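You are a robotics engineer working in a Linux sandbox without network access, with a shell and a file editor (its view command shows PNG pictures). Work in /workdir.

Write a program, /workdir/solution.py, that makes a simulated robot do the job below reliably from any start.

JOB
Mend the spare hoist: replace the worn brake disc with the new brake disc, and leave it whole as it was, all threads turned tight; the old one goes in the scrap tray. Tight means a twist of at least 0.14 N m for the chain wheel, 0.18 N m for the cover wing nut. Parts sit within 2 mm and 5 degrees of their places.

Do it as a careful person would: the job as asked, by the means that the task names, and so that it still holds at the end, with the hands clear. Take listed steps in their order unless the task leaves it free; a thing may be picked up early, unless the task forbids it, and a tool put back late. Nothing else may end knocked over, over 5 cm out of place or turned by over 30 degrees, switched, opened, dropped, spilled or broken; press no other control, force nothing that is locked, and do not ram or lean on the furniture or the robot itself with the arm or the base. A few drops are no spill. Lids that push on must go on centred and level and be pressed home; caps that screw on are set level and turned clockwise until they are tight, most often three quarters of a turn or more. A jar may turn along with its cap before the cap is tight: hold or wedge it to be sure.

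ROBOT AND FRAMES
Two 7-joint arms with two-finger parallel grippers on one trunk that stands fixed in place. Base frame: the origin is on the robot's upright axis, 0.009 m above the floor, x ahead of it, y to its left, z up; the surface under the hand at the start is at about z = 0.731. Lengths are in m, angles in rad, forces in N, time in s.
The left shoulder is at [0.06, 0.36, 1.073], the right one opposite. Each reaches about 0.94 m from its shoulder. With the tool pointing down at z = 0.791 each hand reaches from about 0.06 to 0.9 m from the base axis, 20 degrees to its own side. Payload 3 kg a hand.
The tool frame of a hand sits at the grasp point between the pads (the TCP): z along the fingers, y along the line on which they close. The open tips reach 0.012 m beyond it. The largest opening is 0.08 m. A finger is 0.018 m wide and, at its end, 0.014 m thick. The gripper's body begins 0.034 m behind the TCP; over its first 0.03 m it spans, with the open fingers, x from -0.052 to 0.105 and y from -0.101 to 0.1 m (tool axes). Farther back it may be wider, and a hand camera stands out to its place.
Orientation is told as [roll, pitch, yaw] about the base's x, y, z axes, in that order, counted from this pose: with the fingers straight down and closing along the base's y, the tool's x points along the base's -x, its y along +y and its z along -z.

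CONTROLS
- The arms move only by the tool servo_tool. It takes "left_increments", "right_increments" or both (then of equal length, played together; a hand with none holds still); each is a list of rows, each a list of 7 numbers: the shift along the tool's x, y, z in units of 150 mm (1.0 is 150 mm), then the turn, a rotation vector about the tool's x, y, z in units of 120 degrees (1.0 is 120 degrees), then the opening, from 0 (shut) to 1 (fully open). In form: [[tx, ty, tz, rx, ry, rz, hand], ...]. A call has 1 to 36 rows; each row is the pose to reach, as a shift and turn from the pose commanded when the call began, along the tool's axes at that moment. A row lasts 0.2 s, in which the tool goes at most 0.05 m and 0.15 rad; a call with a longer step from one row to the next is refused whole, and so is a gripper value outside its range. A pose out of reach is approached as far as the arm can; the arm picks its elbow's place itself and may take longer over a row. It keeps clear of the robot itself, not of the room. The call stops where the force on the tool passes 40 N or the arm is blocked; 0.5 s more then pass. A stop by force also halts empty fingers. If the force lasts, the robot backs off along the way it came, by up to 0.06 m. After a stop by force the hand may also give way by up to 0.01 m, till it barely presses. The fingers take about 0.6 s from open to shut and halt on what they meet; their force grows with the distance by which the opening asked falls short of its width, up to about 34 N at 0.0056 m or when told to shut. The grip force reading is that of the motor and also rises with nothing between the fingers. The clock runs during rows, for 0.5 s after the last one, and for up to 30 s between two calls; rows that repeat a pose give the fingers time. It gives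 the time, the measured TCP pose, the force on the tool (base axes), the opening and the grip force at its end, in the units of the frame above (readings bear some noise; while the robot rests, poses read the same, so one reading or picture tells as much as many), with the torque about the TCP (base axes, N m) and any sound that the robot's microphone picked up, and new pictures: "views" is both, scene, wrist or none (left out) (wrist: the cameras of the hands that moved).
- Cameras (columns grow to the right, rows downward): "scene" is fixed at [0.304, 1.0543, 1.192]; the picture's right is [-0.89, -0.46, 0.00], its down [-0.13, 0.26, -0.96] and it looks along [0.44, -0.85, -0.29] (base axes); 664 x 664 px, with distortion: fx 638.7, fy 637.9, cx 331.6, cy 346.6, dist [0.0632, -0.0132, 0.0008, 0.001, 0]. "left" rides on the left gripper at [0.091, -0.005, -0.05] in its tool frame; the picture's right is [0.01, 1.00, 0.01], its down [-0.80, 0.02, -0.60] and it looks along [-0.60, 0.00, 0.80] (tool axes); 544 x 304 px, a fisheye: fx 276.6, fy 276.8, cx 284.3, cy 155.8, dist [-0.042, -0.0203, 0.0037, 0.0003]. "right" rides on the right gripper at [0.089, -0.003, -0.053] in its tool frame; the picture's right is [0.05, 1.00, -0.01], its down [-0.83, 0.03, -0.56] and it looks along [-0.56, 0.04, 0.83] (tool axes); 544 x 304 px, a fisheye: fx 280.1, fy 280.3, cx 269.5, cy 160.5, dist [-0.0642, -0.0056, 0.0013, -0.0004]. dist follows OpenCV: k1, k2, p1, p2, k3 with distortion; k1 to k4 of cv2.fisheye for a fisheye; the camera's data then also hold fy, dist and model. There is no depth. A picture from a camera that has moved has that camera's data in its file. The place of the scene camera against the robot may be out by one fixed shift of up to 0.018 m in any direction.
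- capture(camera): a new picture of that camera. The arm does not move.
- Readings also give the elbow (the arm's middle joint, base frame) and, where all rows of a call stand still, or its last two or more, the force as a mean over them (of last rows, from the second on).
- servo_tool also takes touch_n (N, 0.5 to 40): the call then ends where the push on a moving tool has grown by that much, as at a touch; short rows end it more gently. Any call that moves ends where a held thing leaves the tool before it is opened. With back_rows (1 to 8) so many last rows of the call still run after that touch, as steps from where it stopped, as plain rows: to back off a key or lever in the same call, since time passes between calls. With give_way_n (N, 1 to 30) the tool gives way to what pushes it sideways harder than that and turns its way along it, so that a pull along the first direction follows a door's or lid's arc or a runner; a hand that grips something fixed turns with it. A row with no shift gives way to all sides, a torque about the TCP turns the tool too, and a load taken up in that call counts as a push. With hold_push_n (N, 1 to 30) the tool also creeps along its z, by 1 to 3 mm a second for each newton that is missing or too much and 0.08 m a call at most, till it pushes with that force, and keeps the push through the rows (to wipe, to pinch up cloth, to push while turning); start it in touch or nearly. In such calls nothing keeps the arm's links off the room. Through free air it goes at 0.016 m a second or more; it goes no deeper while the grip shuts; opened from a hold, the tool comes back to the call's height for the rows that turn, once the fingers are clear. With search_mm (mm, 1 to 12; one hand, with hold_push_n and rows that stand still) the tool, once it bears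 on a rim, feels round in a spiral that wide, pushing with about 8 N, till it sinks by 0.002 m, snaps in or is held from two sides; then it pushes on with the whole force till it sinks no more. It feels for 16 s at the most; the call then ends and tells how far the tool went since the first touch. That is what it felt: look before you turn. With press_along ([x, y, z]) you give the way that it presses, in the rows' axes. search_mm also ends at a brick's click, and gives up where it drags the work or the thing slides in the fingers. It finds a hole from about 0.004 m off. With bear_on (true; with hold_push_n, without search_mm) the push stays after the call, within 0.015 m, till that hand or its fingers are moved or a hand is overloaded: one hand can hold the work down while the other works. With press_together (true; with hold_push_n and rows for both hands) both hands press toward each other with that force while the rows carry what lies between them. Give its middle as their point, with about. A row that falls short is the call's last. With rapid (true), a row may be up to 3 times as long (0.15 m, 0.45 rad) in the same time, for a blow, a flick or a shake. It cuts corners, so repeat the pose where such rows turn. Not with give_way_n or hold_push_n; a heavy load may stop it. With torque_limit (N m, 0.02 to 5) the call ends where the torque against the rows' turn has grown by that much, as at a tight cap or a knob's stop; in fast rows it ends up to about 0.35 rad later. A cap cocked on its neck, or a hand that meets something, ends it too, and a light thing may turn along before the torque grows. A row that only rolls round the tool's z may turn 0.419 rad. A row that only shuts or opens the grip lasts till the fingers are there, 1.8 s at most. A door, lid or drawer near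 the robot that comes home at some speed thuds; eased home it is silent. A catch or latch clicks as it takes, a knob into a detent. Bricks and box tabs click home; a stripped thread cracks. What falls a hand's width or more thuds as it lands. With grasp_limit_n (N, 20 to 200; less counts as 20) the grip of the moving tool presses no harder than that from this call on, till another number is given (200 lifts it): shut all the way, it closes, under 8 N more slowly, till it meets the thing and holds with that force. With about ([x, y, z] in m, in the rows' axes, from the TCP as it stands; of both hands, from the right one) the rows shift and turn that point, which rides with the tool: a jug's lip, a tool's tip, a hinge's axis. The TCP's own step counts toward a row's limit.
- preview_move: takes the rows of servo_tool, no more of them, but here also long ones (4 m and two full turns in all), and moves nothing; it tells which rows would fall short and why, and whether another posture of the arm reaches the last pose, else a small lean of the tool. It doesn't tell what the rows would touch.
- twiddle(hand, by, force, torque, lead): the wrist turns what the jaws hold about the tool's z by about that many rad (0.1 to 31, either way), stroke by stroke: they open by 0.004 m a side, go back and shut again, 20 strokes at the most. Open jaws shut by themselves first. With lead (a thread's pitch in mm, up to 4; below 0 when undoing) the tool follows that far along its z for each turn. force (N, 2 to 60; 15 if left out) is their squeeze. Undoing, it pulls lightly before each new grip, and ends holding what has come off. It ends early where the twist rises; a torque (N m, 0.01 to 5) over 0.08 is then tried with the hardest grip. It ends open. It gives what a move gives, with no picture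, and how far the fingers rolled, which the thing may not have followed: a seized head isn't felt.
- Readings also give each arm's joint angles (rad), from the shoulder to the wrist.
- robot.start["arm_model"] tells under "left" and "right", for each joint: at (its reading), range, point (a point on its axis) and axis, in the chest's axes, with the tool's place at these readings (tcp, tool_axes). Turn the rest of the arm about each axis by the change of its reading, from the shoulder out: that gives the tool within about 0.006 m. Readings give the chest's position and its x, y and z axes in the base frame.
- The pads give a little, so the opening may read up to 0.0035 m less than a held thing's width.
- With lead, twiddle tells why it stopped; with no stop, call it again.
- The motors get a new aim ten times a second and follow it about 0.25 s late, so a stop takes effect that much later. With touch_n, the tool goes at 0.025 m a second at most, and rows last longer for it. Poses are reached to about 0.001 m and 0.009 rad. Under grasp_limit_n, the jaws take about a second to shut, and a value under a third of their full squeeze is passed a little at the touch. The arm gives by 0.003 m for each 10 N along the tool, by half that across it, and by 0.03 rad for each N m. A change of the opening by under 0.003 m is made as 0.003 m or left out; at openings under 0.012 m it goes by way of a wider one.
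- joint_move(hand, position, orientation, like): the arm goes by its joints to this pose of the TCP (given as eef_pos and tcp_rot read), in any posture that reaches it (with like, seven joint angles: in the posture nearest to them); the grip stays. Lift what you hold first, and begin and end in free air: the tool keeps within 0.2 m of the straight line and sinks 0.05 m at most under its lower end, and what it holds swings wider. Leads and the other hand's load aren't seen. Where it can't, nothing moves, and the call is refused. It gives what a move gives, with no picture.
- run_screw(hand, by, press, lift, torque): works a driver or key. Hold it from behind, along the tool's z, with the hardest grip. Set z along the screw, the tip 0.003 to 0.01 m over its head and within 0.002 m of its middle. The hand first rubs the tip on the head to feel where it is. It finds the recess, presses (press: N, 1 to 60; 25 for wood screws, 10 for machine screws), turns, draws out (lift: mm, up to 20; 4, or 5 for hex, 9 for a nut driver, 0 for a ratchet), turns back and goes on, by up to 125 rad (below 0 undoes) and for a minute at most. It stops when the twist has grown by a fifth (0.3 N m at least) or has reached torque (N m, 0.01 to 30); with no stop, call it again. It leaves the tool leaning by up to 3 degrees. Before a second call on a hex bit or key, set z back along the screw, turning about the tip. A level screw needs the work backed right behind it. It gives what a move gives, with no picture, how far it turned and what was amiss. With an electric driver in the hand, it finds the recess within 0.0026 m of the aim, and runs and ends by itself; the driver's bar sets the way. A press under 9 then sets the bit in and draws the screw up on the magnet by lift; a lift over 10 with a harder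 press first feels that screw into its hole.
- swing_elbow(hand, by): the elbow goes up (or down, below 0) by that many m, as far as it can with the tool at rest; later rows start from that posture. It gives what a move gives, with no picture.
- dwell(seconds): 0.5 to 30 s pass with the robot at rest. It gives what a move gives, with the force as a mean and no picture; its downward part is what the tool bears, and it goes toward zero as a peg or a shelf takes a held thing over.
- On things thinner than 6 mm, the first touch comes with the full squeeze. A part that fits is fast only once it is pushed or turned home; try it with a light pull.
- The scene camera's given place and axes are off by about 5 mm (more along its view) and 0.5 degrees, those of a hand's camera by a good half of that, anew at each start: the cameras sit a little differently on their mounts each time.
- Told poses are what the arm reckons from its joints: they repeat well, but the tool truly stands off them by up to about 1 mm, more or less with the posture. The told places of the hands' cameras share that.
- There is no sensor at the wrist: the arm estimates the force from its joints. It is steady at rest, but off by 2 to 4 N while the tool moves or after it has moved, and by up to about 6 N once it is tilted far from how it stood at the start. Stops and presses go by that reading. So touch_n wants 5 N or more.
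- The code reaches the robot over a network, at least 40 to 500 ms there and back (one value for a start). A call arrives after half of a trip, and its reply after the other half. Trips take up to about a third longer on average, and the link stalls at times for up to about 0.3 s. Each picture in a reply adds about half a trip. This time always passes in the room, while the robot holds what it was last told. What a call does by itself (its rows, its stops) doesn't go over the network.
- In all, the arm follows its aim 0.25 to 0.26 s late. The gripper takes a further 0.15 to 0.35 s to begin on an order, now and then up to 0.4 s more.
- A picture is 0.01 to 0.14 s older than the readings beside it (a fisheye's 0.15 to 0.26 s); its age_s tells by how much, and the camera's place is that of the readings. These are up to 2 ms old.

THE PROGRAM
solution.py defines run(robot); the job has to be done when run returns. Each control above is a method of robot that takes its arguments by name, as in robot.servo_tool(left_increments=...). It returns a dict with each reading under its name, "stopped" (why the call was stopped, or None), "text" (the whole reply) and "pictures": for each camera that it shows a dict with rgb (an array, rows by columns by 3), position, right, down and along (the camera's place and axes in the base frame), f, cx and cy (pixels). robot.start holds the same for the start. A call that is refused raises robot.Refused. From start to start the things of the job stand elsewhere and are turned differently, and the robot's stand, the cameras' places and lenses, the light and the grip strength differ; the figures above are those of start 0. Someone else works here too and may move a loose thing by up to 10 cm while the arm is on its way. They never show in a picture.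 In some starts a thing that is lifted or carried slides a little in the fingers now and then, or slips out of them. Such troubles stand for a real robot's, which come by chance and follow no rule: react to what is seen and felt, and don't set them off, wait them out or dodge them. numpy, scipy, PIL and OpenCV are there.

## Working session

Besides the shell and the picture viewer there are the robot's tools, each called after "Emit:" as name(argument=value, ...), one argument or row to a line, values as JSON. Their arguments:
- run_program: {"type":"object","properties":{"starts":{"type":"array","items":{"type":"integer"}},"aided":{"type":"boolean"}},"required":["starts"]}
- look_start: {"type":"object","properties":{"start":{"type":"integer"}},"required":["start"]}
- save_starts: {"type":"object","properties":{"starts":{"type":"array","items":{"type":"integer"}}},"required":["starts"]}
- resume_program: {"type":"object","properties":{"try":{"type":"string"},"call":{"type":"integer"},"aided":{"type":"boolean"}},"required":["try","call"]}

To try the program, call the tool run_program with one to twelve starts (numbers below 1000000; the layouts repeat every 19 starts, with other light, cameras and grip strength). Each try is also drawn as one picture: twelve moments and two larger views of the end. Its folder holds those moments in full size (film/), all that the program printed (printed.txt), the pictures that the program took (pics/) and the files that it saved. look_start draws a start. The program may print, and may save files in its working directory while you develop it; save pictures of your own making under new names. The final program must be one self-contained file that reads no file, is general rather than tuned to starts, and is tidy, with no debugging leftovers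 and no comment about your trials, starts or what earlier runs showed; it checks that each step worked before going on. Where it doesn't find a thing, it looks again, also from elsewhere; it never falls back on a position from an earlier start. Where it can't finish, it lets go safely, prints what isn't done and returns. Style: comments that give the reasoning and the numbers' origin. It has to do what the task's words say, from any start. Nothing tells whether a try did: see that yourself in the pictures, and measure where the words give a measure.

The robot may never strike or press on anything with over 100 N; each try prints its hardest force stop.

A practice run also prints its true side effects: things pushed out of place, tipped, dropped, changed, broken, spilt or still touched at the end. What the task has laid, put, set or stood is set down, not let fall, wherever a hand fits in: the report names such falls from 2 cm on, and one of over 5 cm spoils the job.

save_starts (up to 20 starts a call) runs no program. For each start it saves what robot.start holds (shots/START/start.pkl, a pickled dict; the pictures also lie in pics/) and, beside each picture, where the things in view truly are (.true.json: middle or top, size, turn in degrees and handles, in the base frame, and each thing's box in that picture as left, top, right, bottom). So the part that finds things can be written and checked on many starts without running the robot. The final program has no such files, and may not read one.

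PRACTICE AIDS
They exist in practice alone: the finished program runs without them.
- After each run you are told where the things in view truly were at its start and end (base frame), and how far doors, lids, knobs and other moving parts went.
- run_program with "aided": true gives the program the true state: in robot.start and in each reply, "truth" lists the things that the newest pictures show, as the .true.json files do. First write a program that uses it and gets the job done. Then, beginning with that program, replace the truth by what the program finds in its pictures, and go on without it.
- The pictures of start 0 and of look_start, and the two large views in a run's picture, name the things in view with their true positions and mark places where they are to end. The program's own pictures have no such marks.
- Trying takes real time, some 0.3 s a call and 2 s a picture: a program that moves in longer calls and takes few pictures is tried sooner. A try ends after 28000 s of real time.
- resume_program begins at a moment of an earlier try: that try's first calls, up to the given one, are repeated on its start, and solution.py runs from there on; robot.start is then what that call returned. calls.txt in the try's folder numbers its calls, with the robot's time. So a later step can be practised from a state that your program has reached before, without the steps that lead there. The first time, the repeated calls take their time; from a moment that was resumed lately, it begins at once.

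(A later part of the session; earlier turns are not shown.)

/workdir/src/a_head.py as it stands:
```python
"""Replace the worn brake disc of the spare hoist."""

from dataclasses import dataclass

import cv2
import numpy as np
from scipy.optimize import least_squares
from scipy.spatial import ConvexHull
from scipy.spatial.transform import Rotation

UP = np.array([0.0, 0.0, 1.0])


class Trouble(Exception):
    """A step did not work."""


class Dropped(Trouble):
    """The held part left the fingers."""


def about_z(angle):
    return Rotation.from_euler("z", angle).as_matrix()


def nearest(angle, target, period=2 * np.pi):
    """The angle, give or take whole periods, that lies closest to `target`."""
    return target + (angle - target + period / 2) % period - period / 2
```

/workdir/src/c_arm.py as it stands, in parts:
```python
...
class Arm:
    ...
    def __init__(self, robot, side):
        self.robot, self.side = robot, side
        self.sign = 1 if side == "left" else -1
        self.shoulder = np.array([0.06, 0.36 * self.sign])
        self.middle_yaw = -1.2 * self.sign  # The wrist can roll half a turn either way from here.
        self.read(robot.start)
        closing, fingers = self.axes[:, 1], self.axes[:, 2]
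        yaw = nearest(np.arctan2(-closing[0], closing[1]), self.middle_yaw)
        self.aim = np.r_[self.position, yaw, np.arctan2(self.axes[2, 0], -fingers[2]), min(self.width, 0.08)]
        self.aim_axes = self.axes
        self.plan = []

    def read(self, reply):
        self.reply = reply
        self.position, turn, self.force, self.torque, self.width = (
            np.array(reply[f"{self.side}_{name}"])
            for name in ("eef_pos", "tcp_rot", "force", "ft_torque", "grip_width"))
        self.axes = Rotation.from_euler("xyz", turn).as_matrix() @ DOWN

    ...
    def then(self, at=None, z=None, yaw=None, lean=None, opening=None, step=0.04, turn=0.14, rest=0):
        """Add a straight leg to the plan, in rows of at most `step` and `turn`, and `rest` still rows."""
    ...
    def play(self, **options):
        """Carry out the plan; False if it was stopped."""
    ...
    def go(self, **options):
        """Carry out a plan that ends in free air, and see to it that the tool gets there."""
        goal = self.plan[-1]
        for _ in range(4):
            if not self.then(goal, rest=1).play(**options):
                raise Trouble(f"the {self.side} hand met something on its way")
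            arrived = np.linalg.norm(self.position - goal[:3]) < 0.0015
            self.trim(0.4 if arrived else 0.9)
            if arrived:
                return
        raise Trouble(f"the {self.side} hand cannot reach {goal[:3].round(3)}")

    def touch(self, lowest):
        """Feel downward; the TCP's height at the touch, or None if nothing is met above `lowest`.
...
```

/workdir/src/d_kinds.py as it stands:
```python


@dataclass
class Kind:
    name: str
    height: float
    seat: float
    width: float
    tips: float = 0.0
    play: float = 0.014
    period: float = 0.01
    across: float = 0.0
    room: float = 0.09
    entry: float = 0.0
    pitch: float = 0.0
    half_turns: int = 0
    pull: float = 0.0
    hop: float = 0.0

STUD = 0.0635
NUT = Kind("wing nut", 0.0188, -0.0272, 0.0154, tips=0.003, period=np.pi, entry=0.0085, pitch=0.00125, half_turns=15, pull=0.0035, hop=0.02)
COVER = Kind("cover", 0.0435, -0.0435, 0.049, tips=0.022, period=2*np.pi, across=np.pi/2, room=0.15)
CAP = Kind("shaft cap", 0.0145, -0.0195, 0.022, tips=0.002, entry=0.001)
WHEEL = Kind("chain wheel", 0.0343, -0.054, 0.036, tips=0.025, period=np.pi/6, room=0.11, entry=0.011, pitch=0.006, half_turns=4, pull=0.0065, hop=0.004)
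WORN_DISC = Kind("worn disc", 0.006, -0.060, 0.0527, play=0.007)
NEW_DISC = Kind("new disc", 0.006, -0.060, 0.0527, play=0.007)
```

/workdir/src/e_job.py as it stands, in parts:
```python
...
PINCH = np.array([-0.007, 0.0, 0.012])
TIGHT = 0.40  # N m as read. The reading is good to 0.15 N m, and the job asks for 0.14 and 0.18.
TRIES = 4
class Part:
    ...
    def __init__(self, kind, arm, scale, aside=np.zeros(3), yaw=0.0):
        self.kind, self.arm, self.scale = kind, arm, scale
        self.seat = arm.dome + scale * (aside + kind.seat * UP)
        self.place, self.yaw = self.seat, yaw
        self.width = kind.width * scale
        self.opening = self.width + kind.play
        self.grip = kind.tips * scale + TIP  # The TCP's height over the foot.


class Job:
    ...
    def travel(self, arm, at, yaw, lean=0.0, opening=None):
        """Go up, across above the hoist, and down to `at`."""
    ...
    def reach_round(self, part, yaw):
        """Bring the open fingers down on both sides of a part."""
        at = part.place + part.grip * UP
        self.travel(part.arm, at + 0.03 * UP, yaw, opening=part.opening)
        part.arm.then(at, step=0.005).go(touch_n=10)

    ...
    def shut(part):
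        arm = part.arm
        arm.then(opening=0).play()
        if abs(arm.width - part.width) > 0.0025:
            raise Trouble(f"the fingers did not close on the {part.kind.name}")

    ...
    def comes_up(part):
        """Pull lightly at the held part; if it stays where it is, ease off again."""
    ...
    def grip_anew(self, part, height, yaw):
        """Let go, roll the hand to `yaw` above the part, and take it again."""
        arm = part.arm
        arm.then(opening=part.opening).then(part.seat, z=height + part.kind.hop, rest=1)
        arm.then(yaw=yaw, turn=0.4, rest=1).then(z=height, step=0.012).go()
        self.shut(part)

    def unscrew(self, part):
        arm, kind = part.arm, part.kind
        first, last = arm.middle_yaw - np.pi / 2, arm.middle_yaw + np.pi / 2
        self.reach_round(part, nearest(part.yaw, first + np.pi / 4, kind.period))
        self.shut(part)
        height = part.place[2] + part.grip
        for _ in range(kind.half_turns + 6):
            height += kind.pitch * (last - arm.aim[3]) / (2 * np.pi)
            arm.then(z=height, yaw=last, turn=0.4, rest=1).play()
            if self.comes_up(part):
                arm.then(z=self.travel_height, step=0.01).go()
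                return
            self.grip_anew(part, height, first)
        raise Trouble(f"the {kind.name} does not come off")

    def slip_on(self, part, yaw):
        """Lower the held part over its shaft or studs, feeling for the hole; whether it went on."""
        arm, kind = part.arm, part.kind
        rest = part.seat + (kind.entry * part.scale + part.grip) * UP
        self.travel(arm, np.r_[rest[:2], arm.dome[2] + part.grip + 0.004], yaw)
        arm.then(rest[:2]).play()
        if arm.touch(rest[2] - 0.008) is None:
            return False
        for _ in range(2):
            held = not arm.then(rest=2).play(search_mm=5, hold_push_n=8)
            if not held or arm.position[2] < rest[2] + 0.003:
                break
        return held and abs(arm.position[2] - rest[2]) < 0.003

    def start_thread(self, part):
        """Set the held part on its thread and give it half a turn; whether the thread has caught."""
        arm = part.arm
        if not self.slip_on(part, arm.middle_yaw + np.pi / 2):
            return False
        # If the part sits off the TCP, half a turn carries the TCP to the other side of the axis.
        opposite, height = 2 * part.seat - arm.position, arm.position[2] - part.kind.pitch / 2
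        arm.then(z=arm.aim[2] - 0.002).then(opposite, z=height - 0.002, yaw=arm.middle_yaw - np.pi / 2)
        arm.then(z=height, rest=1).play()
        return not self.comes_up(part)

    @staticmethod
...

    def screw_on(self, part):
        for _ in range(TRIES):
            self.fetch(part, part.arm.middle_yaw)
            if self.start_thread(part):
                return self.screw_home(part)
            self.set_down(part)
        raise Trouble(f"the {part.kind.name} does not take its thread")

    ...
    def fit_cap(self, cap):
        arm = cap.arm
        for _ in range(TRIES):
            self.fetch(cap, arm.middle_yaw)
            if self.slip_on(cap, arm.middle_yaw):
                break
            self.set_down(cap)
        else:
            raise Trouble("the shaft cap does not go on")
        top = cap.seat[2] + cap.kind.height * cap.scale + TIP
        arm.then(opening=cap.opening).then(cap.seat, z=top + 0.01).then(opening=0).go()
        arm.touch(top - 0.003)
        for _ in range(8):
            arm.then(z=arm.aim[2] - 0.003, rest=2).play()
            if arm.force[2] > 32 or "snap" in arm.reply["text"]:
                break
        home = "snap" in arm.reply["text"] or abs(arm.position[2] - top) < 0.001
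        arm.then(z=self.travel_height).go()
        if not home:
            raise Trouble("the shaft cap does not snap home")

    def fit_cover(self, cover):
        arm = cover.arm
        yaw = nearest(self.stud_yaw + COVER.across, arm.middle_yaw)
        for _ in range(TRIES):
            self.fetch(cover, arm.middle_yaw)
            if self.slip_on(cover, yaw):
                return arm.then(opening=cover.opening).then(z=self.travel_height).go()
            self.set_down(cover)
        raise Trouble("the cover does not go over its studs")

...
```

```bash
cd /workdir; grep -v "survey/travel" runs/019_start6/log.txt | awk '$1<120 || $1>345' | grep -v "grip_anew/go\|retire\|locate" | sed 's/ r=\[[^]]*\]//; s/it sank and bears.*the comm/SANK/' | cut -c1-190 | head -125
```

```text
2 L survey/go p=[0.58, 0.2401, 1.1206] F=[-0.9, -1.2, 1.0] Tz=0.03 w=0.08/0   [('ring', 0.707, -0.065, 0.822, -95.0, 0), ('ratchet', 0.707, -0.065, 0.828, -95.0, 0), ('new', 0.604, 0.172, 0.
4 R survey/go p=[0.5803, -0.2398, 1.1198] F=[1.2, -1.1, 0.3] Tz=0.11 w=0.08/0   
38 R survey/touch p=[0.7072, -0.0646, 0.9118] F=[-0.2, -1.5, 2.3] Tz=0.16 w=0.0/23 TOUCH  
40 R survey/touch p=[0.7072, -0.0645, 0.9118] F=[-0.3, -1.4, 2.1] Tz=0.18 w=0.0/23 TOUCH  
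## dome right 0.0 [ 0.707 -0.065  0.899] 1.04
85 R unscrew/reach_round/travel/go p=[0.7125, 0.0002, 0.9179] F=[1.1, -1.6, -0.4] Tz=0.23 w=0.03/0   
87 R unscrew/reach_round/go p=[0.7119, 0.0003, 0.8881] F=[0.7, 0.8, 1.3] Tz=0.25 w=0.03/0   
89 R unscrew/shut p=[0.7119, 0.0003, 0.8881] F=[1.1, 0.4, 1.8] Tz=0.21 w=0.0161/30   
90 R unscrew p=[0.7122, 0.0007, 0.8884] F=[-0.1, 1.1, 1.7] Tz=0.20 w=0.0161/30   [('nut', 0.712, 0.0, 0.872, -21.0, 0)]
91 R unscrew/comes_up p=[0.7122, 0.0007, 0.8884] F=[1.4, 2.1, -2.3] Tz=0.18 w=0.0161/31   
97 R unscrew/grip_anew/shut p=[0.7129, 0.0003, 0.8881] F=[0.9, 0.5, 1.5] Tz=0.16 w=0.0161/30   
100 R unscrew p=[0.7106, 0.0013, 0.8888] F=[-6.9, -2.0, 1.7] Tz=0.08 w=0.0161/30   [('nut', 0.712, 0.0, 0.873, 159.0, 0)]
101 R unscrew/comes_up p=[0.7106, 0.0013, 0.8888] F=[-4.7, -0.3, -3.9] Tz=0.06 w=0.0161/30   
107 R unscrew/grip_anew/shut p=[0.7129, 0.0002, 0.889] F=[-1.5, -4.0, 2.9] Tz=0.23 w=0.0161/30   
110 R unscrew p=[0.7106, 0.0013, 0.8894] F=[-6.3, -2.0, 0.7] Tz=0.08 w=0.0161/30   [('nut', 0.712, 0.0, 0.873, -21.0, 0)]
111 R unscrew/comes_up p=[0.7106, 0.0013, 0.8894] F=[-4.2, -0.3, -4.1] Tz=0.07 w=0.0161/30   
117 R unscrew/grip_anew/shut p=[0.7125, 0.0004, 0.8894] F=[-1.1, -0.7, 1.5] Tz=0.20 w=0.0161/30   
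347 R pull_off/go p=[0.7078, -0.0652, 0.9594] F=[-1.3, -0.1, -0.2] Tz=0.13 w=0.0226/30  ['heard: pop'] 
348 R pull_off/shut p=[0.7078, -0.0652, 0.9594] F=[-1.3, -0.1, -0.2] Tz=0.13 w=0.0226/30   
352 R set_down/travel/go p=[0.5367, -0.1746, 0.7664] F=[-0.9, -0.8, 1.0] Tz=0.16 w=0.0226/30   
355 R set_down/touch p=[0.5364, -0.175, 0.7471] F=[-2.2, 0.7, 2.0] Tz=0.09 w=0.0226/30 TOUCH  
356 R set_down/touch p=[0.5365, -0.175, 0.7471] F=[-2.3, 0.8, 2.3] Tz=0.10 w=0.0226/30 TOUCH  
358 R set_down/go p=[0.5362, -0.1748, 0.7865] F=[1.8, -0.9, -0.3] Tz=0.02 w=0.0366/0   
362 R unscrew/reach_round/travel/go p=[0.7069, -0.0655, 0.9117] F=[1.7, -1.0, -0.2] Tz=0.15 w=0.0516/0   
364 R unscrew/reach_round/go p=[0.7073, -0.0651, 0.8812] F=[0.9, -1.3, 0.8] Tz=0.33 w=0.0516/0   
366 R unscrew/shut p=[0.707, -0.0644, 0.8813] F=[1.1, 1.6, 0.6] Tz=0.17 w=0.0377/30   
368 R unscrew p=[0.7051, -0.0643, 0.8836] F=[-7.0, 0.2, -1.3] Tz=0.07 w=0.0377/30   [('wheel', 0.707, -0.065, 0.846, 39.0, 0)]
369 R unscrew/comes_up p=[0.7051, -0.0643, 0.8837] F=[-3.2, 2.5, -12.7] Tz=0.05 w=0.0377/30   
375 R unscrew/grip_anew/shut p=[0.7074, -0.0652, 0.8843] F=[0.9, 1.5, 1.3] Tz=0.20 w=0.0377/30   
378 R unscrew p=[0.7046, -0.064, 0.8874] F=[-4.7, 3.6, -1.3] Tz=0.20 w=0.0377/30   [('wheel', 0.707, -0.065, 0.849, -141.0, 0)]
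379 R unscrew/comes_up p=[0.7046, -0.064, 0.8875] F=[-1.8, 5.0, -11.2] Tz=0.19 w=0.0377/30   
385 R unscrew/grip_anew/shut p=[0.7068, -0.0654, 0.887] F=[1.4, -0.8, 1.0] Tz=0.18 w=0.0377/30   
387 R unscrew p=[0.705, -0.0641, 0.8901] F=[-6.4, -1.7, 1.1] Tz=-0.07 w=0.0377/30   [('wheel', 0.707, -0.065, 0.852, 39.0, 0)]
388 R unscrew/comes_up p=[0.705, -0.0642, 0.8902] F=[-2.4, 0.7, -10.0] Tz=-0.06 w=0.0377/30   
395 R unscrew/grip_anew/shut p=[0.7069, -0.0653, 0.89] F=[0.6, -0.8, 0.9] Tz=0.24 w=0.0377/30   
397 R unscrew p=[0.7049, -0.0642, 0.8928] F=[-5.8, -1.5, 0.3] Tz=-0.12 w=0.0377/30   [('wheel', 0.707, -0.065, 0.855, -141.0, 0)]
398 R unscrew/comes_up p=[0.705, -0.0642, 0.8928] F=[-3.3, 0.0, -10.4] Tz=-0.08 w=0.0377/30   
405 R unscrew/grip_anew/shut p=[0.7066, -0.0651, 0.8931] F=[-1.0, -0.8, 3.7] Tz=0.00 w=0.0377/30   
407 R unscrew p=[0.7058, -0.0643, 0.896] F=[-2.8, 1.5, -1.2] Tz=0.38 w=0.0377/30   [('wheel', 0.707, -0.065, 0.858, 39.0, 0)]
409 R unscrew/comes_up p=[0.7061, -0.0649, 0.8997] F=[-2.0, 1.4, -5.5] Tz=0.24 w=0.0377/30   [('wheel', 0.707, -0.066, 0.861, 39.0, 1)]
411 R unscrew/go p=[0.7068, -0.0649, 0.9587] F=[0.3, -0.8, -6.1] Tz=0.03 w=0.0377/29   [('wheel', 0.708, -0.066, 0.918, 39.0, 2)]
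414 R set_down/travel/go p=[0.5365, -0.0652, 0.7904] F=[-0.5, -0.2, -4.3] Tz=0.15 w=0.0377/30   [('wheel', 0.538, -0.066, 0.75, 39.0, 2)]
418 R set_down/touch p=[0.5365, -0.0649, 0.7706] F=[1.3, -0.5, -1.6] Tz=0.12 w=0.0377/29 TOUCH  [('wheel', 0.538, -0.065, 0.732, 40.0, 0)]
419 R set_down/touch p=[0.5365, -0.0651, 0.7706] F=[1.6, -0.4, -1.6] Tz=0.09 w=0.0377/30 TOUCH  
421 R set_down/go p=[0.5366, -0.065, 0.8103] F=[0.5, 1.0, -0.7] Tz=0.06 w=0.0517/0   
424 R scrap_worn_disc/pinch_disc/travel/go p=[0.7065, -0.065, 0.8678] F=[3.5, 0.2, 0.6] Tz=0.19 w=0.0387/0   
426 R scrap_worn_disc/pinch_disc/touch p=[0.7066, -0.0654, 0.8584] F=[2.8, 0.2, 2.4] Tz=0.25 w=0.0387/0 TOUCH  
428 R scrap_worn_disc/pinch_disc/touch p=[0.7067, -0.0654, 0.8584] F=[3.2, 0.2, 1.6] Tz=0.23 w=0.0387/0 TOUCH  
430 R scrap_worn_disc/pinch_disc p=[0.7057, -0.064, 0.8527] F=[3.5, 0.3, 2.0] Tz=0.16 w=0.0617/0   
432 R scrap_worn_disc/pinch_disc/shut p=[0.7058, -0.064, 0.8527] F=[3.5, 0.4, 1.9] Tz=0.18 w=0.0548/30   
435 R scrap_worn_disc/pinch_disc/go p=[0.7064, -0.0645, 0.959] F=[2.2, 0.0, 1.4] Tz=0.20 w=0.0548/30   [('worn', 0.707, -0.065, 0.944, -95.0, 0)]
436 R scrap_worn_disc/pinch_disc/shut p=[0.7064, -0.0644, 0.959] F=[2.2, 0.0, 1.4] Tz=0.20 w=0.0548/29   
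442 R scrap_worn_disc/travel/go p=[0.6821, -0.3592, 0.7746] F=[3.2, -0.3, 2.5] Tz=0.30 w=0.0548/30   [('cap', 0.537, -0.175, 0.732, -95.0, 0), ('worn', 0.68, -0.36, 0.754, -90.0, 11)]
446 R scrap_worn_disc/touch p=[0.6824, -0.3591, 0.7515] F=[2.7, -1.3, 0.8] Tz=0.30 w=0.0548/30 TOUCH  [('worn', 0.68, -0.36, 0.736, -89.0, 0)]
447 R scrap_worn_disc/touch p=[0.6825, -0.3593, 0.7515] F=[3.2, -1.1, -0.2] Tz=0.38 w=0.0548/31 TOUCH  [('worn', 0.681, -0.36, 0.736, -90.0, 0)]
450 R scrap_worn_disc/go p=[0.6814, -0.3588, 0.9585] F=[1.8, -1.3, 0.9] Tz=0.27 w=0.0618/0   
468 L fit_new_disc/pinch_disc/travel/go p=[0.6033, 0.1715, 0.7824] F=[-3.3, 0.1, 0.2] Tz=0.14 w=0.0384/0   
471 L fit_new_disc/pinch_disc/touch p=[0.6036, 0.1714, 0.771] F=[-2.1, 1.4, -0.6] Tz=-0.03 w=0.0384/0 TOUCH  
472 L fit_new_disc/pinch_disc/touch p=[0.6036, 0.1713, 0.771] F=[-2.1, 0.8, -1.3] Tz=0.03 w=0.0384/0 TOUCH  
474 L fit_new_disc/pinch_disc p=[0.6034, 0.1725, 0.7654] F=[-2.9, 0.4, -1.3] Tz=0.22 w=0.0614/0   
476 L fit_new_disc/pinch_disc/shut p=[0.6034, 0.1725, 0.7655] F=[-3.0, 0.4, -1.4] Tz=0.22 w=0.0545/30   [('new', 0.604, 0.173, 0.75, 55.0, 0)]
481 L fit_new_disc/pinch_disc/go p=[0.6028, 0.1727, 0.9588] F=[-2.1, 1.9, -2.6] Tz=-0.03 w=0.0545/30   [('new', 0.603, 0.173, 0.944, 55.0, 0)]
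482 L fit_new_disc/pinch_disc/shut p=[0.6028, 0.1726, 0.9587] F=[-2.1, 1.9, -2.6] Tz=-0.03 w=0.0545/30   [('new', 0.603, 0.173, 0.943, 55.0, 0)]
485 L fit_new_disc/travel/go p=[0.7067, -0.0648, 0.9154] F=[-1.1, 0.0, 0.3] Tz=0.12 w=0.0545/30   [('new', 0.707, -0.065, 0.9, 51.0, 0), ('tray', 0.68, -0.359, 0.732, -73.0, 0)]
493 L fit_new_disc/touch p=[0.7066, -0.065, 0.8523] F=[-2.8, -0.6, 0.4] Tz=0.12 w=0.0545/30 TOUCH  [('new', 0.707, -0.065, 0.837, 51.0, 0)]
495 L fit_new_disc/touch p=[0.7065, -0.065, 0.8523] F=[-2.8, -0.6, 0.4] Tz=0.12 w=0.0545/30 TOUCH  
498 L fit_new_disc/go p=[0.7069, -0.0646, 0.9588] F=[-0.3, 1.7, 0.2] Tz=0.00 w=0.0615/0   
512 R fetch/reach_round/travel/go p=[0.5387, -0.0651, 0.8013] F=[-0.1, -0.8, 0.4] Tz=0.14 w=0.0518/0   
514 R screw_on/fetch/reach_round/go p=[0.5388, -0.0652, 0.7706] F=[0.0, -0.2, -0.1] Tz=0.10 w=0.0518/0   
516 R screw_on/fetch/shut p=[0.5388, -0.0651, 0.7706] F=[1.3, -0.3, 0.0] Tz=0.10 w=0.0377/30   
521 R start_thread/slip_on/travel/go p=[0.7073, -0.0646, 0.9423] F=[0.7, -0.2, -4.2] Tz=-0.05 w=0.0377/30   [('wheel', 0.71, -0.064, 0.905, 129.0, 0)]
522 R screw_on/start_thread/slip_on p=[0.7073, -0.0647, 0.9423] F=[0.6, -0.3, -4.1] Tz=-0.04 w=0.0377/30   [('wheel', 0.71, -0.065, 0.905, 129.0, 0)]
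526 R screw_on/start_thread/slip_on/touch p=[0.7065, -0.0648, 0.9162] F=[1.1, -0.6, -2.5] Tz=0.19 w=0.0377/30 TOUCH  [('wheel', 0.709, -0.065, 0.878, 129.0, 1)]
527 R screw_on/start_thread/slip_on/touch p=[0.7065, -0.0648, 0.9162] F=[1.2, -0.6, -2.7] Tz=0.19 w=0.0377/30 TOUCH  
533 R screw_on/start_thread/slip_on p=[0.7043, -0.0658, 0.8954] F=[1.1, 0.0, -3.1] Tz=0.03 w=0.0378/30 SANK ['went: [-0.002, -0.0009, -0.0207]'] [('wheel', 0.707, -0.065, 0.858, 129.0, 0)]
539 R screw_on/start_thread p=[0.7084, -0.0673, 0.8925] F=[-4.9, -7.5, 1.5] Tz=0.20 w=0.0377/30   [('wheel', 0.707, -0.065, 0.855, -52.0, 0)]
540 R screw_on/start_thread/comes_up p=[0.7084, -0.0673, 0.8925] F=[-1.1, -6.3, -9.7] Tz=0.20 w=0.0377/30   
546 R screw_on/screw_home/grip_anew/shut p=[0.7066, -0.0665, 0.8901] F=[-3.0, -4.0, 1.5] Tz=0.24 w=0.0377/30   
548 R screw_on/screw_home p=[0.7061, -0.0664, 0.8875] F=[-4.5, -5.3, 3.4] Tz=0.06 w=0.0377/30   [('wheel', 0.707, -0.065, 0.852, 129.0, 0)]
554 R screw_on/screw_home/grip_anew/shut p=[0.7062, -0.0665, 0.8865] F=[-3.2, -2.2, 1.5] Tz=0.07 w=0.0377/30   [('wheel', 0.707, -0.065, 0.852, 130.0, 0)]
558 R screw_on/screw_home p=[0.7066, -0.0664, 0.8841] F=[-5.1, -4.0, 1.4] Tz=0.16 w=0.0377/30   [('wheel', 0.707, -0.065, 0.849, -50.0, 0)]
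564 R screw_on/screw_home/grip_anew/shut p=[0.707, -0.0667, 0.8838] F=[-3.0, -4.4, 1.1] Tz=-0.02 w=0.0377/30   
565 R screw_on/screw_home p=[0.7069, -0.067, 0.8836] F=[1.4, -0.8, 1.1] Tz=0.14 w=0.0377/30 TORQUE  [('wheel', 0.707, -0.065, 0.849, -68.0, 0)]
567 R screw_on/screw_home/twists_tight p=[0.7069, -0.067, 0.8835] F=[-0.6, -0.5, 2.7] Tz=-0.02 w=0.0377/30   [('wheel', 0.707, -0.065, 0.849, -70.0, 0)]
568 R screw_on/screw_home/twists_tight p=[0.7069, -0.0671, 0.8835] F=[1.2, -1.2, 0.6] Tz=0.15 w=0.0377/30   [('wheel', 0.707, -0.065, 0.849, -72.0, 0)]
569 R screw_on/screw_home/twists_tight p=[0.7069, -0.0671, 0.8835] F=[1.5, 0.9, 1.0] Tz=0.19 w=0.0377/30   [('wheel', 0.707, -0.065, 0.848, -73.0, 0)]
571 R screw_on/screw_home/twists_tight p=[0.7068, -0.0671, 0.8835] F=[-1.2, 0.3, 3.1] Tz=0.22 w=0.0377/30   [('wheel', 0.707, -0.065, 0.848, -75.0, 0)]
572 R screw_on/screw_home/twists_tight p=[0.7068, -0.0671, 0.8835] F=[0.4, -0.9, 1.6] Tz=0.04 w=0.0377/30   [('wheel', 0.707, -0.065, 0.848, -77.0, 0)]
573 R screw_on/screw_home/twists_tight p=[0.7068, -0.0671, 0.8835] F=[2.3, -1.1, -0.1] Tz=0.03 w=0.0377/30   [('wheel', 0.707, -0.065, 0.848, -78.0, 0)]
575 R screw_on/screw_home/twists_tight p=[0.7068, -0.0671, 0.8835] F=[1.8, -0.6, 0.2] Tz=0.03 w=0.0377/30   [('wheel', 0.707, -0.065, 0.848, -80.0, 0)]
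576 R screw_on/screw_home/twists_tight p=[0.7068, -0.0672, 0.8835] F=[-0.6, -0.5, 1.6] Tz=0.02 w=0.0377/30   [('wheel', 0.707, -0.065, 0.848, -82.0, 0)]
577 R screw_on/screw_home/twists_tight p=[0.7067, -0.0672, 0.8835] F=[3.9, -0.1, 0.7] Tz=0.23 w=0.0377/30   [('wheel', 0.707, -0.065, 0.848, -83.0, 0)]
578 R screw_on/screw_home/twists_tight p=[0.7067, -0.0672, 0.8835] F=[1.6, 0.4, 0.7] Tz=0.15 w=0.0377/30   [('wheel', 0.707, -0.065, 0.848, -85.0, 0)]
580 R screw_on/screw_home/twists_tight p=[0.7067, -0.0672, 0.8835] F=[-0.4, -0.8, 2.2] Tz=0.02 w=0.0377/30   [('wheel', 0.707, -0.065, 0.848, -87.0, 0)]
581 R screw_on/screw_home/twists_tight p=[0.7067, -0.0672, 0.8835] F=[0.5, 0.0, 0.6] Tz=0.10 w=0.0377/29   [('wheel', 0.707, -0.065, 0.848, -88.0, 0)]
582 R screw_on/screw_home/twists_tight p=[0.7067, -0.0672, 0.8835] F=[0.6, -0.4, 0.0] Tz=0.01 w=0.0377/30   [('wheel', 0.707, -0.065, 0.848, -90.0, 0)]
584 R screw_on/screw_home/twists_tight p=[0.7066, -0.0672, 0.8835] F=[3.1, 0.4, -0.4] Tz=0.12 w=0.0377/30   [('wheel', 0.707, -0.065, 0.848, -92.0, 0)]
585 R screw_on/screw_home/twists_tight p=[0.7066, -0.0673, 0.8835] F=[-0.1, 1.0, 1.0] Tz=0.10 w=0.0377/30   [('wheel', 0.707, -0.065, 0.848, -93.0, 0)]
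586 R screw_on/screw_home/twists_tight p=[0.7066, -0.0673, 0.8835] F=[2.5, 0.5, -0.7] Tz=0.16 w=0.0377/30   [('wheel', 0.707, -0.065, 0.848, -95.0, 0)]
588 R screw_on/screw_home/twists_tight p=[0.7066, -0.0673, 0.8835] F=[-3.7, -1.0, 1.6] Tz=0.14 w=0.0377/30   [('wheel', 0.707, -0.065, 0.848, -97.0, 0)]
589 R screw_on/screw_home/twists_tight p=[0.7066, -0.0673, 0.8835] F=[-4.5, -1.0, 1.7] Tz=0.17 w=0.0377/30   [('wheel', 0.707, -0.065, 0.848, -98.0, 0)]
590 R screw_on/screw_home/twists_tight p=[0.7065, -0.0673, 0.8835] F=[-4.0, -2.5, 0.2] Tz=0.24 w=0.0377/30   [('wheel', 0.707, -0.065, 0.848, -100.0, 0)]
592 R screw_on/screw_home/twists_tight p=[0.7065, -0.0673, 0.8835] F=[-2.5, -1.3, -0.5] Tz=0.28 w=0.0377/30   [('wheel', 0.707, -0.065, 0.848, -102.0, 0)]
593 R screw_on/screw_home/twists_tight p=[0.7065, -0.0673, 0.8835] F=[-4.9, -1.8, -0.2] Tz=0.19 w=0.0377/30   [('wheel', 0.707, -0.065, 0.848, -104.0, 0)]
594 R screw_on/screw_home/twists_tight p=[0.7065, -0.0674, 0.8835] F=[-4.1, -1.0, 0.4] Tz=0.16 w=0.0377/30   [('wheel', 0.707, -0.065, 0.848, -105.0, 0)]
596 R screw_on/screw_home/twists_tight p=[0.7064, -0.0674, 0.8835] F=[-1.4, -1.3, -0.2] Tz=0.22 w=0.0377/29   [('wheel', 0.707, -0.065, 0.848, -107.0, 0)]
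597 R screw_on/screw_home/twists_tight p=[0.7064, -0.0674, 0.8835] F=[-2.6, -0.1, 0.2] Tz=0.24 w=0.0377/30   [('wheel', 0.707, -0.065, 0.848, -108.0, 0)]
598 R screw_on/screw_home/twists_tight p=[0.7064, -0.0674, 0.8835] F=[-2.7, -0.9, 0.5] Tz=0.29 w=0.0377/30   [('wheel', 0.707, -0.065, 0.848, -110.0, 0)]
603 R screw_on/screw_home p=[0.7057, -0.0662, 0.8818] F=[-4.0, 0.1, 1.1] Tz=0.04 w=0.0377/30   [('wheel', 0.707, -0.065, 0.846, 132.0, 0)]
609 R screw_on/screw_home/grip_anew/shut p=[0.7075, -0.0667, 0.8813] F=[1.9, -3.7, -0.9] Tz=0.26 w=0.0376/30   [('wheel', 0.707, -0.065, 0.846, 133.0, 0)]
615 R screw_on/screw_home p=[0.7075, -0.0664, 0.8801] F=[0.7, -0.7, 0.1] Tz=0.15 w=0.0367/27 TORQUE  [('wheel', 0.707, -0.065, 0.844, -2.0, 0)]
616 R screw_on/screw_home/twists_tight p=[0.7076, -0.0664, 0.8801] F=[1.0, -0.2, 0.1] Tz=0.78 w=0.0367/27   
618 R screw_on/screw_home/go p=[0.7073, -0.0662, 0.9591] F=[1.5, -1.7, -0.3] Tz=0.16 w=0.0517/0   
624 R fetch/reach_round/travel/go p=[0.5368, -0.175, 0.7765] F=[0.5, -0.2, 0.8] Tz=0.19 w=0.0364/0   
627 R fit_cap/fetch/reach_round/go p=[0.5375, -0.1748, 0.7471] F=[0.4, -0.5, 0.3] Tz=0.02 w=0.0364/0   
628 R fit_cap/fetch/shut p=[0.5375, -0.1748, 0.7471] F=[0.4, -0.5, 0.3] Tz=0.01 w=0.0226/30   
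632 R fit_cap/slip_on/travel/go p=[0.7068, -0.0645, 0.917] F=[-0.3, 0.1, 0.8] Tz=0.18 w=0.0226/30   [('cap', 0.706, -0.066, 0.903, -94.0, 0)]
633 R fit_cap/slip_on p=[0.7068, -0.0645, 0.917] F=[-0.4, 0.2, 0.7] Tz=0.29 w=0.0226/30   [('cap', 0.706, -0.066, 0.903, -95.0, 0)]
637 R fit_cap/slip_on/touch p=[0.707, -0.064, 0.8939] F=[-1.0, 0.2, 2.6] Tz=0.23 w=0.0226/30 TOUCH  [('cap', 0.706, -0.065, 0.88, -95.0, 0)]
638 R fit_cap/slip_on/touch p=[0.7072, -0.0639, 0.8939] F=[-0.9, 0.4, 2.6] Tz=0.22 w=0.0226/30 TOUCH  
642 R fit_cap/slip_on p=[0.7069, -0.0644, 0.8939] F=[-0.2, 1.7, 2.2] Tz=0.15 w=0.0226/30 SANK ['went: [-0.0007, -0.0002, 0.0002]'] [('cap', 0.706, -0.066, 0.88, -95.0, 0)]
644 R fit_cap/go p=[0.7069, -0.0654, 0.9163] F=[0.9, 0.3, -0.6] Tz=0.15 w=0.0/24   
647 R fit_cap/touch p=[0.7073, -0.0653, 0.9056] F=[1.8, 0.9, 2.6] Tz=0.16 w=0.0/23 TOUCH  
648 R fit_cap/touch p=[0.7076, -0.0652, 0.9056] F=[1.4, 1.2, 1.7] Tz=0.07 w=0.0/24 TOUCH  
649 R fit_cap p=[0.7075, -0.0652, 0.9055] F=[1.9, 1.2, 6.5] Tz=0.06 w=0.0/23   
```

```bash
cd /workdir; grep "unscrew p\|pull_off\|set_down/touch" runs/019_start6/log.txt | awk '$1<346' | sed 's/ r=\[[^]]*\]//; s/it sank and bears.*the comm/SANK/' | cut -c1-150; awk '$1>648 && $1<692' runs/019_start6/log.txt | sed 's/ r=\[[^]]*\]//; s/it sank and bears.*the comm/SANK/' | cut -c1-200
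```

```text
90 R unscrew p=[0.7122, 0.0007, 0.8884] F=[-0.1, 1.1, 1.7] Tz=0.20 w=0.0161/30   [('nut', 0.712, 0.0, 0.872, -21.0, 0)]
100 R unscrew p=[0.7106, 0.0013, 0.8888] F=[-6.9, -2.0, 1.7] Tz=0.08 w=0.0161/30   [('nut', 0.712, 0.0, 0.873, 159.0, 0)]
110 R unscrew p=[0.7106, 0.0013, 0.8894] F=[-6.3, -2.0, 0.7] Tz=0.08 w=0.0161/30   [('nut', 0.712, 0.0, 0.873, -21.0, 0)]
120 R unscrew p=[0.7109, 0.0014, 0.89] F=[-6.3, -1.5, 1.8] Tz=0.05 w=0.0161/30   [('nut', 0.712, 0.0, 0.874, 159.0, 0)]
129 R unscrew p=[0.7113, 0.0013, 0.8912] F=[-2.5, 0.2, 3.4] Tz=0.04 w=0.0158/30   [('nut', 0.712, 0.0, 0.875, -21.0, 0)]
139 R unscrew p=[0.7108, 0.0015, 0.8918] F=[-5.5, -3.1, 3.9] Tz=0.22 w=0.0158/30   [('nut', 0.712, 0.0, 0.875, 159.0, 0)]
149 R unscrew p=[0.7108, 0.0014, 0.8923] F=[-5.7, -1.0, 4.7] Tz=0.03 w=0.0158/30   [('nut', 0.712, 0.0, 0.876, -20.0, 0)]
159 R unscrew p=[0.711, 0.0015, 0.8923] F=[-7.4, -2.2, 1.9] Tz=0.10 w=0.0161/30   [('nut', 0.712, 0.0, 0.876, 160.0, 0)]
169 R unscrew p=[0.7114, 0.0015, 0.893] F=[-3.5, -1.8, 1.7] Tz=0.25 w=0.0161/30   [('nut', 0.713, 0.0, 0.877, -20.0, 1)]
180 R set_down/touch p=[0.4676, 0.0248, 0.7481] F=[0.9, -1.6, 1.6] Tz=0.23 w=0.0161/30 TOUCH  [('nut', 0.469, 0.024, 0.732, -20.0, 0)]
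181 R set_down/touch p=[0.4676, 0.0247, 0.7481] F=[0.5, -1.2, 1.7] Tz=0.25 w=0.0161/30 TOUCH  
196 R unscrew p=[0.7014, -0.1307, 0.8872] F=[4.1, 2.7, 1.5] Tz=0.01 w=0.0158/30   [('nut', 0.701, -0.131, 0.871, -21.0, 0)]
205 R unscrew p=[0.6997, -0.1299, 0.8881] F=[-4.3, 2.2, 1.9] Tz=0.17 w=0.0158/30   [('nut', 0.701, -0.131, 0.872, 159.0, 0)]
215 R unscrew p=[0.6995, -0.1298, 0.8886] F=[-7.0, -0.6, 0.9] Tz=-0.02 w=0.0158/30   [('nut', 0.701, -0.131, 0.872, -20.0, 0)]
225 R unscrew p=[0.6999, -0.1302, 0.8888] F=[-2.5, 0.7, 0.7] Tz=0.19 w=0.0161/30   [('nut', 0.701, -0.131, 0.873, 160.0, 0)]
235 R unscrew p=[0.6997, -0.13, 0.8897] F=[-4.2, 1.0, 1.6] Tz=0.01 w=0.0158/30   [('nut', 0.701, -0.131, 0.873, -20.0, 0)]
245 R unscrew p=[0.6994, -0.1298, 0.8905] F=[-5.9, -0.2, 2.4] Tz=0.26 w=0.0158/30   [('nut', 0.701, -0.131, 0.874, 160.0, 0)]
255 R unscrew p=[0.7, -0.1299, 0.8915] F=[-4.1, -0.5, 2.6] Tz=0.19 w=0.0158/30   [('nut', 0.701, -0.131, 0.875, -20.0, 0)]
265 R unscrew p=[0.6993, -0.1299, 0.8909] F=[-2.8, 2.7, 1.2] Tz=0.20 w=0.0161/30   [('nut', 0.701, -0.131, 0.875, 161.0, 0)]
274 R unscrew p=[0.6997, -0.1298, 0.8923] F=[-4.3, 0.5, 1.1] Tz=0.08 w=0.0158/30   [('nut', 0.701, -0.131, 0.876, -19.0, 0)]
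284 R unscrew p=[0.6995, -0.1301, 0.8933] F=[-4.3, 1.0, 0.0] Tz=0.21 w=0.0158/30   [('nut', 0.701, -0.131, 0.877, 161.0, 0)]
294 R unscrew p=[0.7, -0.1299, 0.8937] F=[-1.6, -0.1, 0.8] Tz=0.16 w=0.0158/30   [('nut', 0.701, -0.131, 0.877, -18.0, 0)]
305 R set_down/touch p=[0.4472, -0.1355, 0.7487] F=[-0.1, -1.2, 0.7] Tz=-0.05 w=0.0158/30 TOUCH  [('nut', 0.449, -0.136, 0.732, -19.0, 0)]
306 R set_down/touch p=[0.4472, -0.1355, 0.7487] F=[0.0, -1.2, 0.4] Tz=0.05 w=0.0158/30 TOUCH  
315 R pull_off/reach_round/travel/go p=[0.7075, -0.0644, 0.9196] F=[0.8, 0.7, 1.5] Tz=0.14 w=0.0648/0   
317 R pull_off/reach_round/go p=[0.7074, -0.0653, 0.8899] F=[0.6, -0.6, 0.8] Tz=0.20 w=0.0648/0   
319 R pull_off/shut p=[0.7074, -0.0654, 0.89] F=[0.2, -1.2, 1.0] Tz=0.10 w=0.0509/30   [('cover', 0.706, -0.066, 0.854, -95.0, 0)]
324 R pull_off/go p=[0.7069, -0.0653, 0.9594] F=[0.8, 1.1, -3.8] Tz=0.18 w=0.0509/30   [('cover', 0.706, -0.066, 0.924, -95.0, 0)]
324 R pull_off/shut p=[0.7068, -0.0653, 0.9593] F=[0.8, 1.1, -3.8] Tz=0.18 w=0.0509/30   
332 R set_down/touch p=[0.4767, -0.3149, 0.7686] F=[0.6, -0.5, -1.1] Tz=0.11 w=0.0509/30 TOUCH  [('cover', 0.476, -0.315, 0.733, -95.0, 0)]
333 R set_down/touch p=[0.4769, -0.3149, 0.7684] F=[1.6, -0.2, -0.7] Tz=-0.10 w=0.0509/30 TOUCH  [('cover', 0.476, -0.315, 0.732, -95.0, 0)]
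339 R pull_off/reach_round/travel/go p=[0.7071, -0.0644, 0.9235] F=[0.8, -1.0, 1.3] Tz=0.05 w=0.0369/0   
341 R pull_off/reach_round/go p=[0.7072, -0.0654, 0.8935] F=[1.1, 0.1, 2.5] Tz=0.18 w=0.0369/0   
343 R pull_off/shut p=[0.7059, -0.0649, 0.8936] F=[-1.9, 0.2, 2.6] Tz=0.18 w=0.0226/30   
649 R fit_cap p=[0.7075, -0.0652, 0.9055] F=[1.9, 1.2, 6.5] Tz=0.06 w=0.0/23   
651 R fit_cap p=[0.7077, -0.0652, 0.9053] F=[1.6, 1.2, 11.6] Tz=0.06 w=0.0/24   [('cap', 0.707, -0.065, 0.88, -95.0, 0)]
652 R fit_cap p=[0.7075, -0.0654, 0.9045] F=[-0.3, 0.2, 16.3] Tz=0.13 w=0.0/23  ['heard: snap'] [('cap', 0.707, -0.065, 0.879, -95.0, 0)]
653 R fit_cap/go p=[0.7072, -0.0656, 0.9595] F=[-0.1, -0.9, 0.6] Tz=-0.01 w=0.0/23   
657 R fetch/locate/travel/go p=[0.4763, -0.3148, 0.8271] F=[1.3, -0.3, 0.7] Tz=0.20 w=0.0795/0   
661 R fetch/reach_round/travel/go p=[0.4768, -0.3156, 0.7975] F=[-0.6, -0.1, -0.2] Tz=0.07 w=0.0645/0   
663 R fit_cover/fetch/reach_round/go p=[0.476, -0.3149, 0.7672] F=[0.9, -1.2, 2.2] Tz=0.07 w=0.0645/0   
665 R fit_cover/fetch/shut p=[0.476, -0.315, 0.7675] F=[0.8, -0.5, 1.3] Tz=0.14 w=0.0509/31   [('cover', 0.476, -0.313, 0.732, -95.0, 0)]
669 R fit_cover/slip_on/travel/go p=[0.7082, -0.0653, 0.9382] F=[0.4, 0.7, -1.5] Tz=0.25 w=0.0509/30   [('cover', 0.707, -0.064, 0.903, -95.0, 0)]
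670 R fit_cover/slip_on p=[0.7068, -0.0661, 0.9382] F=[0.7, 1.2, -1.7] Tz=0.34 w=0.0509/30   [('cover', 0.706, -0.065, 0.904, -95.0, 0)]
676 R fit_cover/slip_on/touch p=[0.707, -0.0656, 0.8883] F=[0.5, 0.5, -0.5] Tz=0.13 w=0.0509/30 TOUCH  [('cover', 0.706, -0.064, 0.854, -95.0, 0)]
678 R fit_cover/slip_on/touch p=[0.7073, -0.0656, 0.8882] F=[0.5, 0.5, -0.9] Tz=0.24 w=0.0509/30 TOUCH  [('cover', 0.707, -0.064, 0.854, -95.0, 0)]
682 R fit_cover/slip_on p=[0.7058, -0.067, 0.8883] F=[1.4, 1.1, -1.5] Tz=0.11 w=0.0509/30 SANK ['went: [-0.0017, -0.0015, 0.0]'] [('cover', 0.705, -0.066, 0.853, -95.0, 1)]
684 R fit_cover/go p=[0.7055, -0.0675, 0.9591] F=[0.2, -1.7, 0.6] Tz=0.04 w=0.0649/0   [('cover', 0.706, -0.066, 0.854, -95.0, 0)]
688 R fetch/locate/travel/go p=[0.4668, 0.0249, 0.8072] F=[0.8, -0.3, 0.5] Tz=0.05 w=0.0799/0   
```

View /workdir/runs/019_start6/film.png

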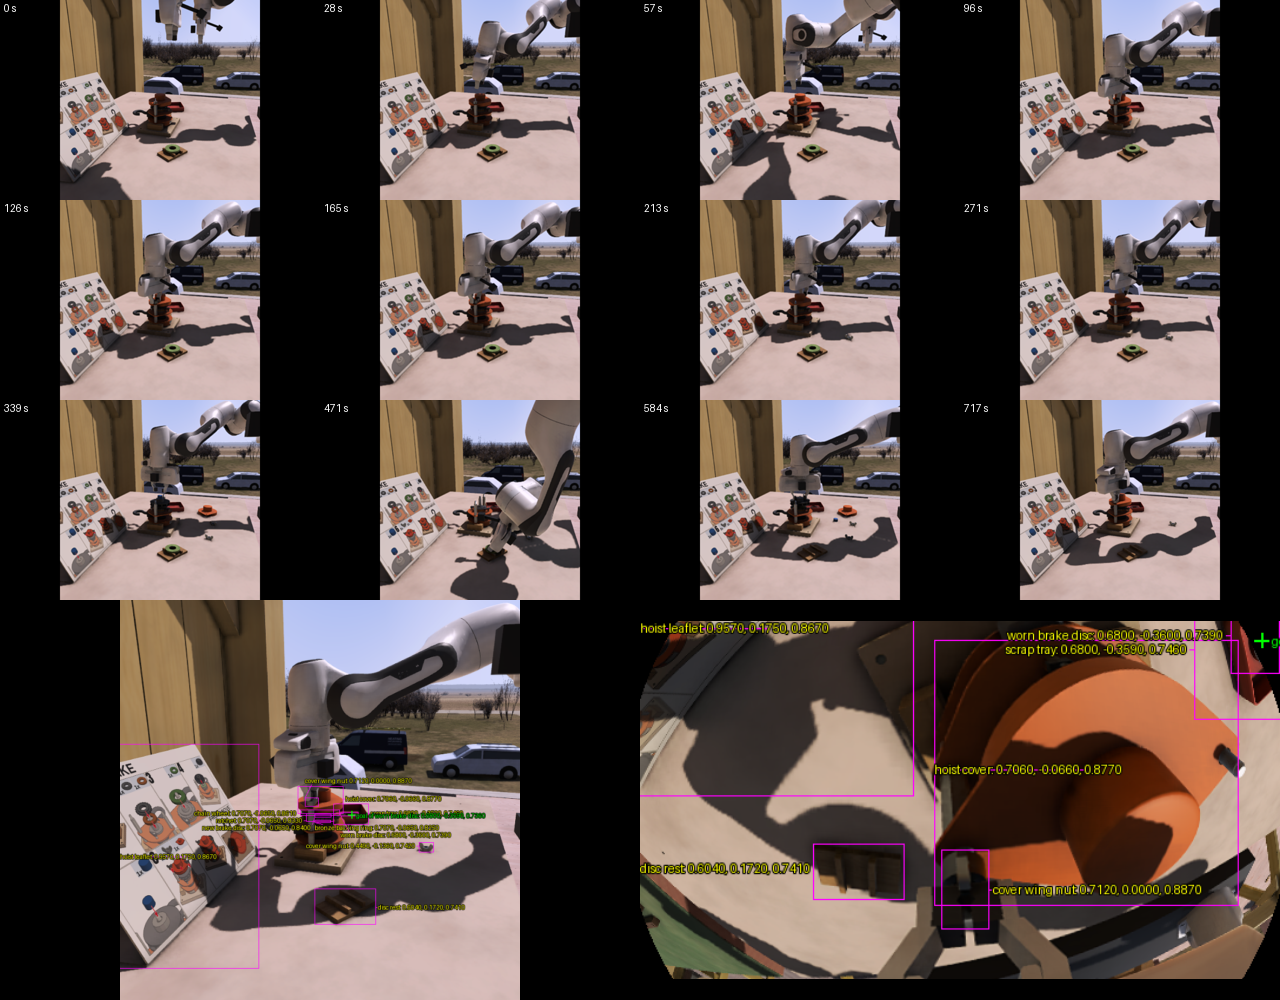

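```bash
cd /workdir; python3 - <<'EOF'
s=open('src/e_job.py').read()
a=s.index("    def unscrew("); b=s.index("    def screw_on(")
s=s[:a]+'''    def unscrew(self, part):
        """Undo a part by half turns until it lifts, noting how long its thread is."""
        arm, kind = part.arm, part.kind
        first, last = arm.middle_yaw - np.pi / 2, arm.middle_yaw + np.pi / 2
        self.reach_round(part, nearest(part.yaw, first + np.pi / 4, kind.period))
        self.shut(part)
        while part.entry < LONGEST_THREAD * part.scale:
            part.entry += kind.pitch * (last - arm.aim[3]) / (2 * np.pi)
            height = part.place[2] + part.grip + part.entry
            arm.then(z=height, yaw=last, turn=0.4, rest=1).play()
            if self.comes_up(part):
                arm.then(z=self.travel_height, step=0.01).go()
                return
            self.grip_anew(part, height, first)
        raise Trouble(f"the {kind.name} does not come off")

    def slip_on(self, part, yaw):
        """Lower the held part over its shaft or studs; how far it stays above where it came free."""
        arm = part.arm
        rest = part.seat + (part.entry + part.grip) * UP
        self.travel(arm, np.r_[rest[:2], arm.dome[2] + part.grip + 0.008], yaw)
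        arm.then(rest[:2]).go()
        if arm.touch(rest[2] - 0.008) is None:
            return -np.inf
        for _ in range(2):
            if arm.position[2] < rest[2] + 0.0015 or arm.then(rest=2).play(search_mm=5, hold_push_n=8):
                break
        return arm.position[2] - rest[2]

    def start_thread(self, part):
        """Set the held part on its thread and give it half a turn; whether the thread has caught."""
        arm = part.arm
        if abs(self.slip_on(part, arm.middle_yaw + np.pi / 2)) > 0.005:
            return False
        # If the part sits off the TCP, half a turn carries the TCP to the other side of the axis.
        opposite, height = 2 * part.seat - arm.position, arm.position[2] - part.kind.pitch / 2
        arm.then(z=arm.aim[2] - 0.002).then(opposite, z=height - 0.002, yaw=arm.middle_yaw - np.pi / 2)
        arm.then(z=height, rest=1).play()
        return not self.comes_up(part)

    @staticmethod
    def twists_tight(arm, idle):
        """Turn on in small steps until the twist reads tight. One way only: a degree back loosens the wheel."""
        twists = []
        for _ in range(32):
            arm.then(yaw=arm.aim[3] - 0.02, rest=1).play()
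            twists.append(arm.torque[2] - idle)
            if sum(twists[-3:]) / 3 >= TIGHT:
                arm.then(yaw=arm.aim[3] - 0.08, turn=0.02, rest=1).play()
                return True
        return False

    def screw_home(self, part):
        arm, kind = part.arm, part.kind
        last = arm.middle_yaw - np.pi / 2
        left, idle = part.entry - kind.pitch / 2, []
        while left > -0.005:
            if arm.aim[3] < last + 0.3:
                self.grip_anew(part, part.seat[2] + part.grip + max(left, 0), arm.aim[3] + np.pi)
                idle += arm.idle_twists[-1:]
            left -= kind.pitch * (arm.aim[3] - last) / (2 * np.pi)
            turn, limit = (0.12, 0.3) if left < kind.pitch / 2 else (0.4, 0.5)
            arm.then(z=part.seat[2] + part.grip + max(left, 0), yaw=last, turn=turn)
            if not arm.play(torque_limit=limit) and self.twists_tight(arm, np.mean(arm.idle_twists[-8:])):
                arm.then(opening=part.opening).then(z=self.travel_height).go()
                if left > kind.pitch:
                    raise Trouble(f"the {kind.name} jams above its seat")
                part.place = part.seat
                return
            left += kind.pitch * (arm.aim[3] - last) / (2 * np.pi)
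        raise Trouble(f"the {kind.name} does not get tight")

'''.replace("                idle += arm.idle_twists[-1:]\n","").replace("left, idle = part.entry - kind.pitch / 2, []","left = part.entry - kind.pitch / 2")+s[b:]
s=s.replace("TIGHT = 0.40","LONGEST_THREAD = 0.024\nTIGHT = 0.33")
s=s.replace("        self.width = kind.width * scale\n","        self.entry = 0.0\n        self.width = kind.width * scale\n")
s=s.replace("if self.slip_on(cap, arm.middle_yaw):","if abs(self.slip_on(cap, arm.middle_yaw)) < 0.005:").replace("if self.slip_on(cover, yaw):","if abs(self.slip_on(cover, yaw)) < 0.005:")
open('src/e_job.py','w').write(s)
s=open('src/c_arm.py').read()
s=s.replace("        self.plan = []\n","        self.plan = []\n        self.idle_twists = []\n",1)
s=s.replace("            if arrived:\n","            if arrived:\n                self.idle_twists.append(self.torque[2])\n")
open('src/c_arm.py','w').write(s)
EOF
cat src/a_head.py src/c_arm.py src/d_kinds.py src/e_job.py dev/log.py dev/aided.py > solution.py; python3 -c "import solution"
```

```text
(no output)
```

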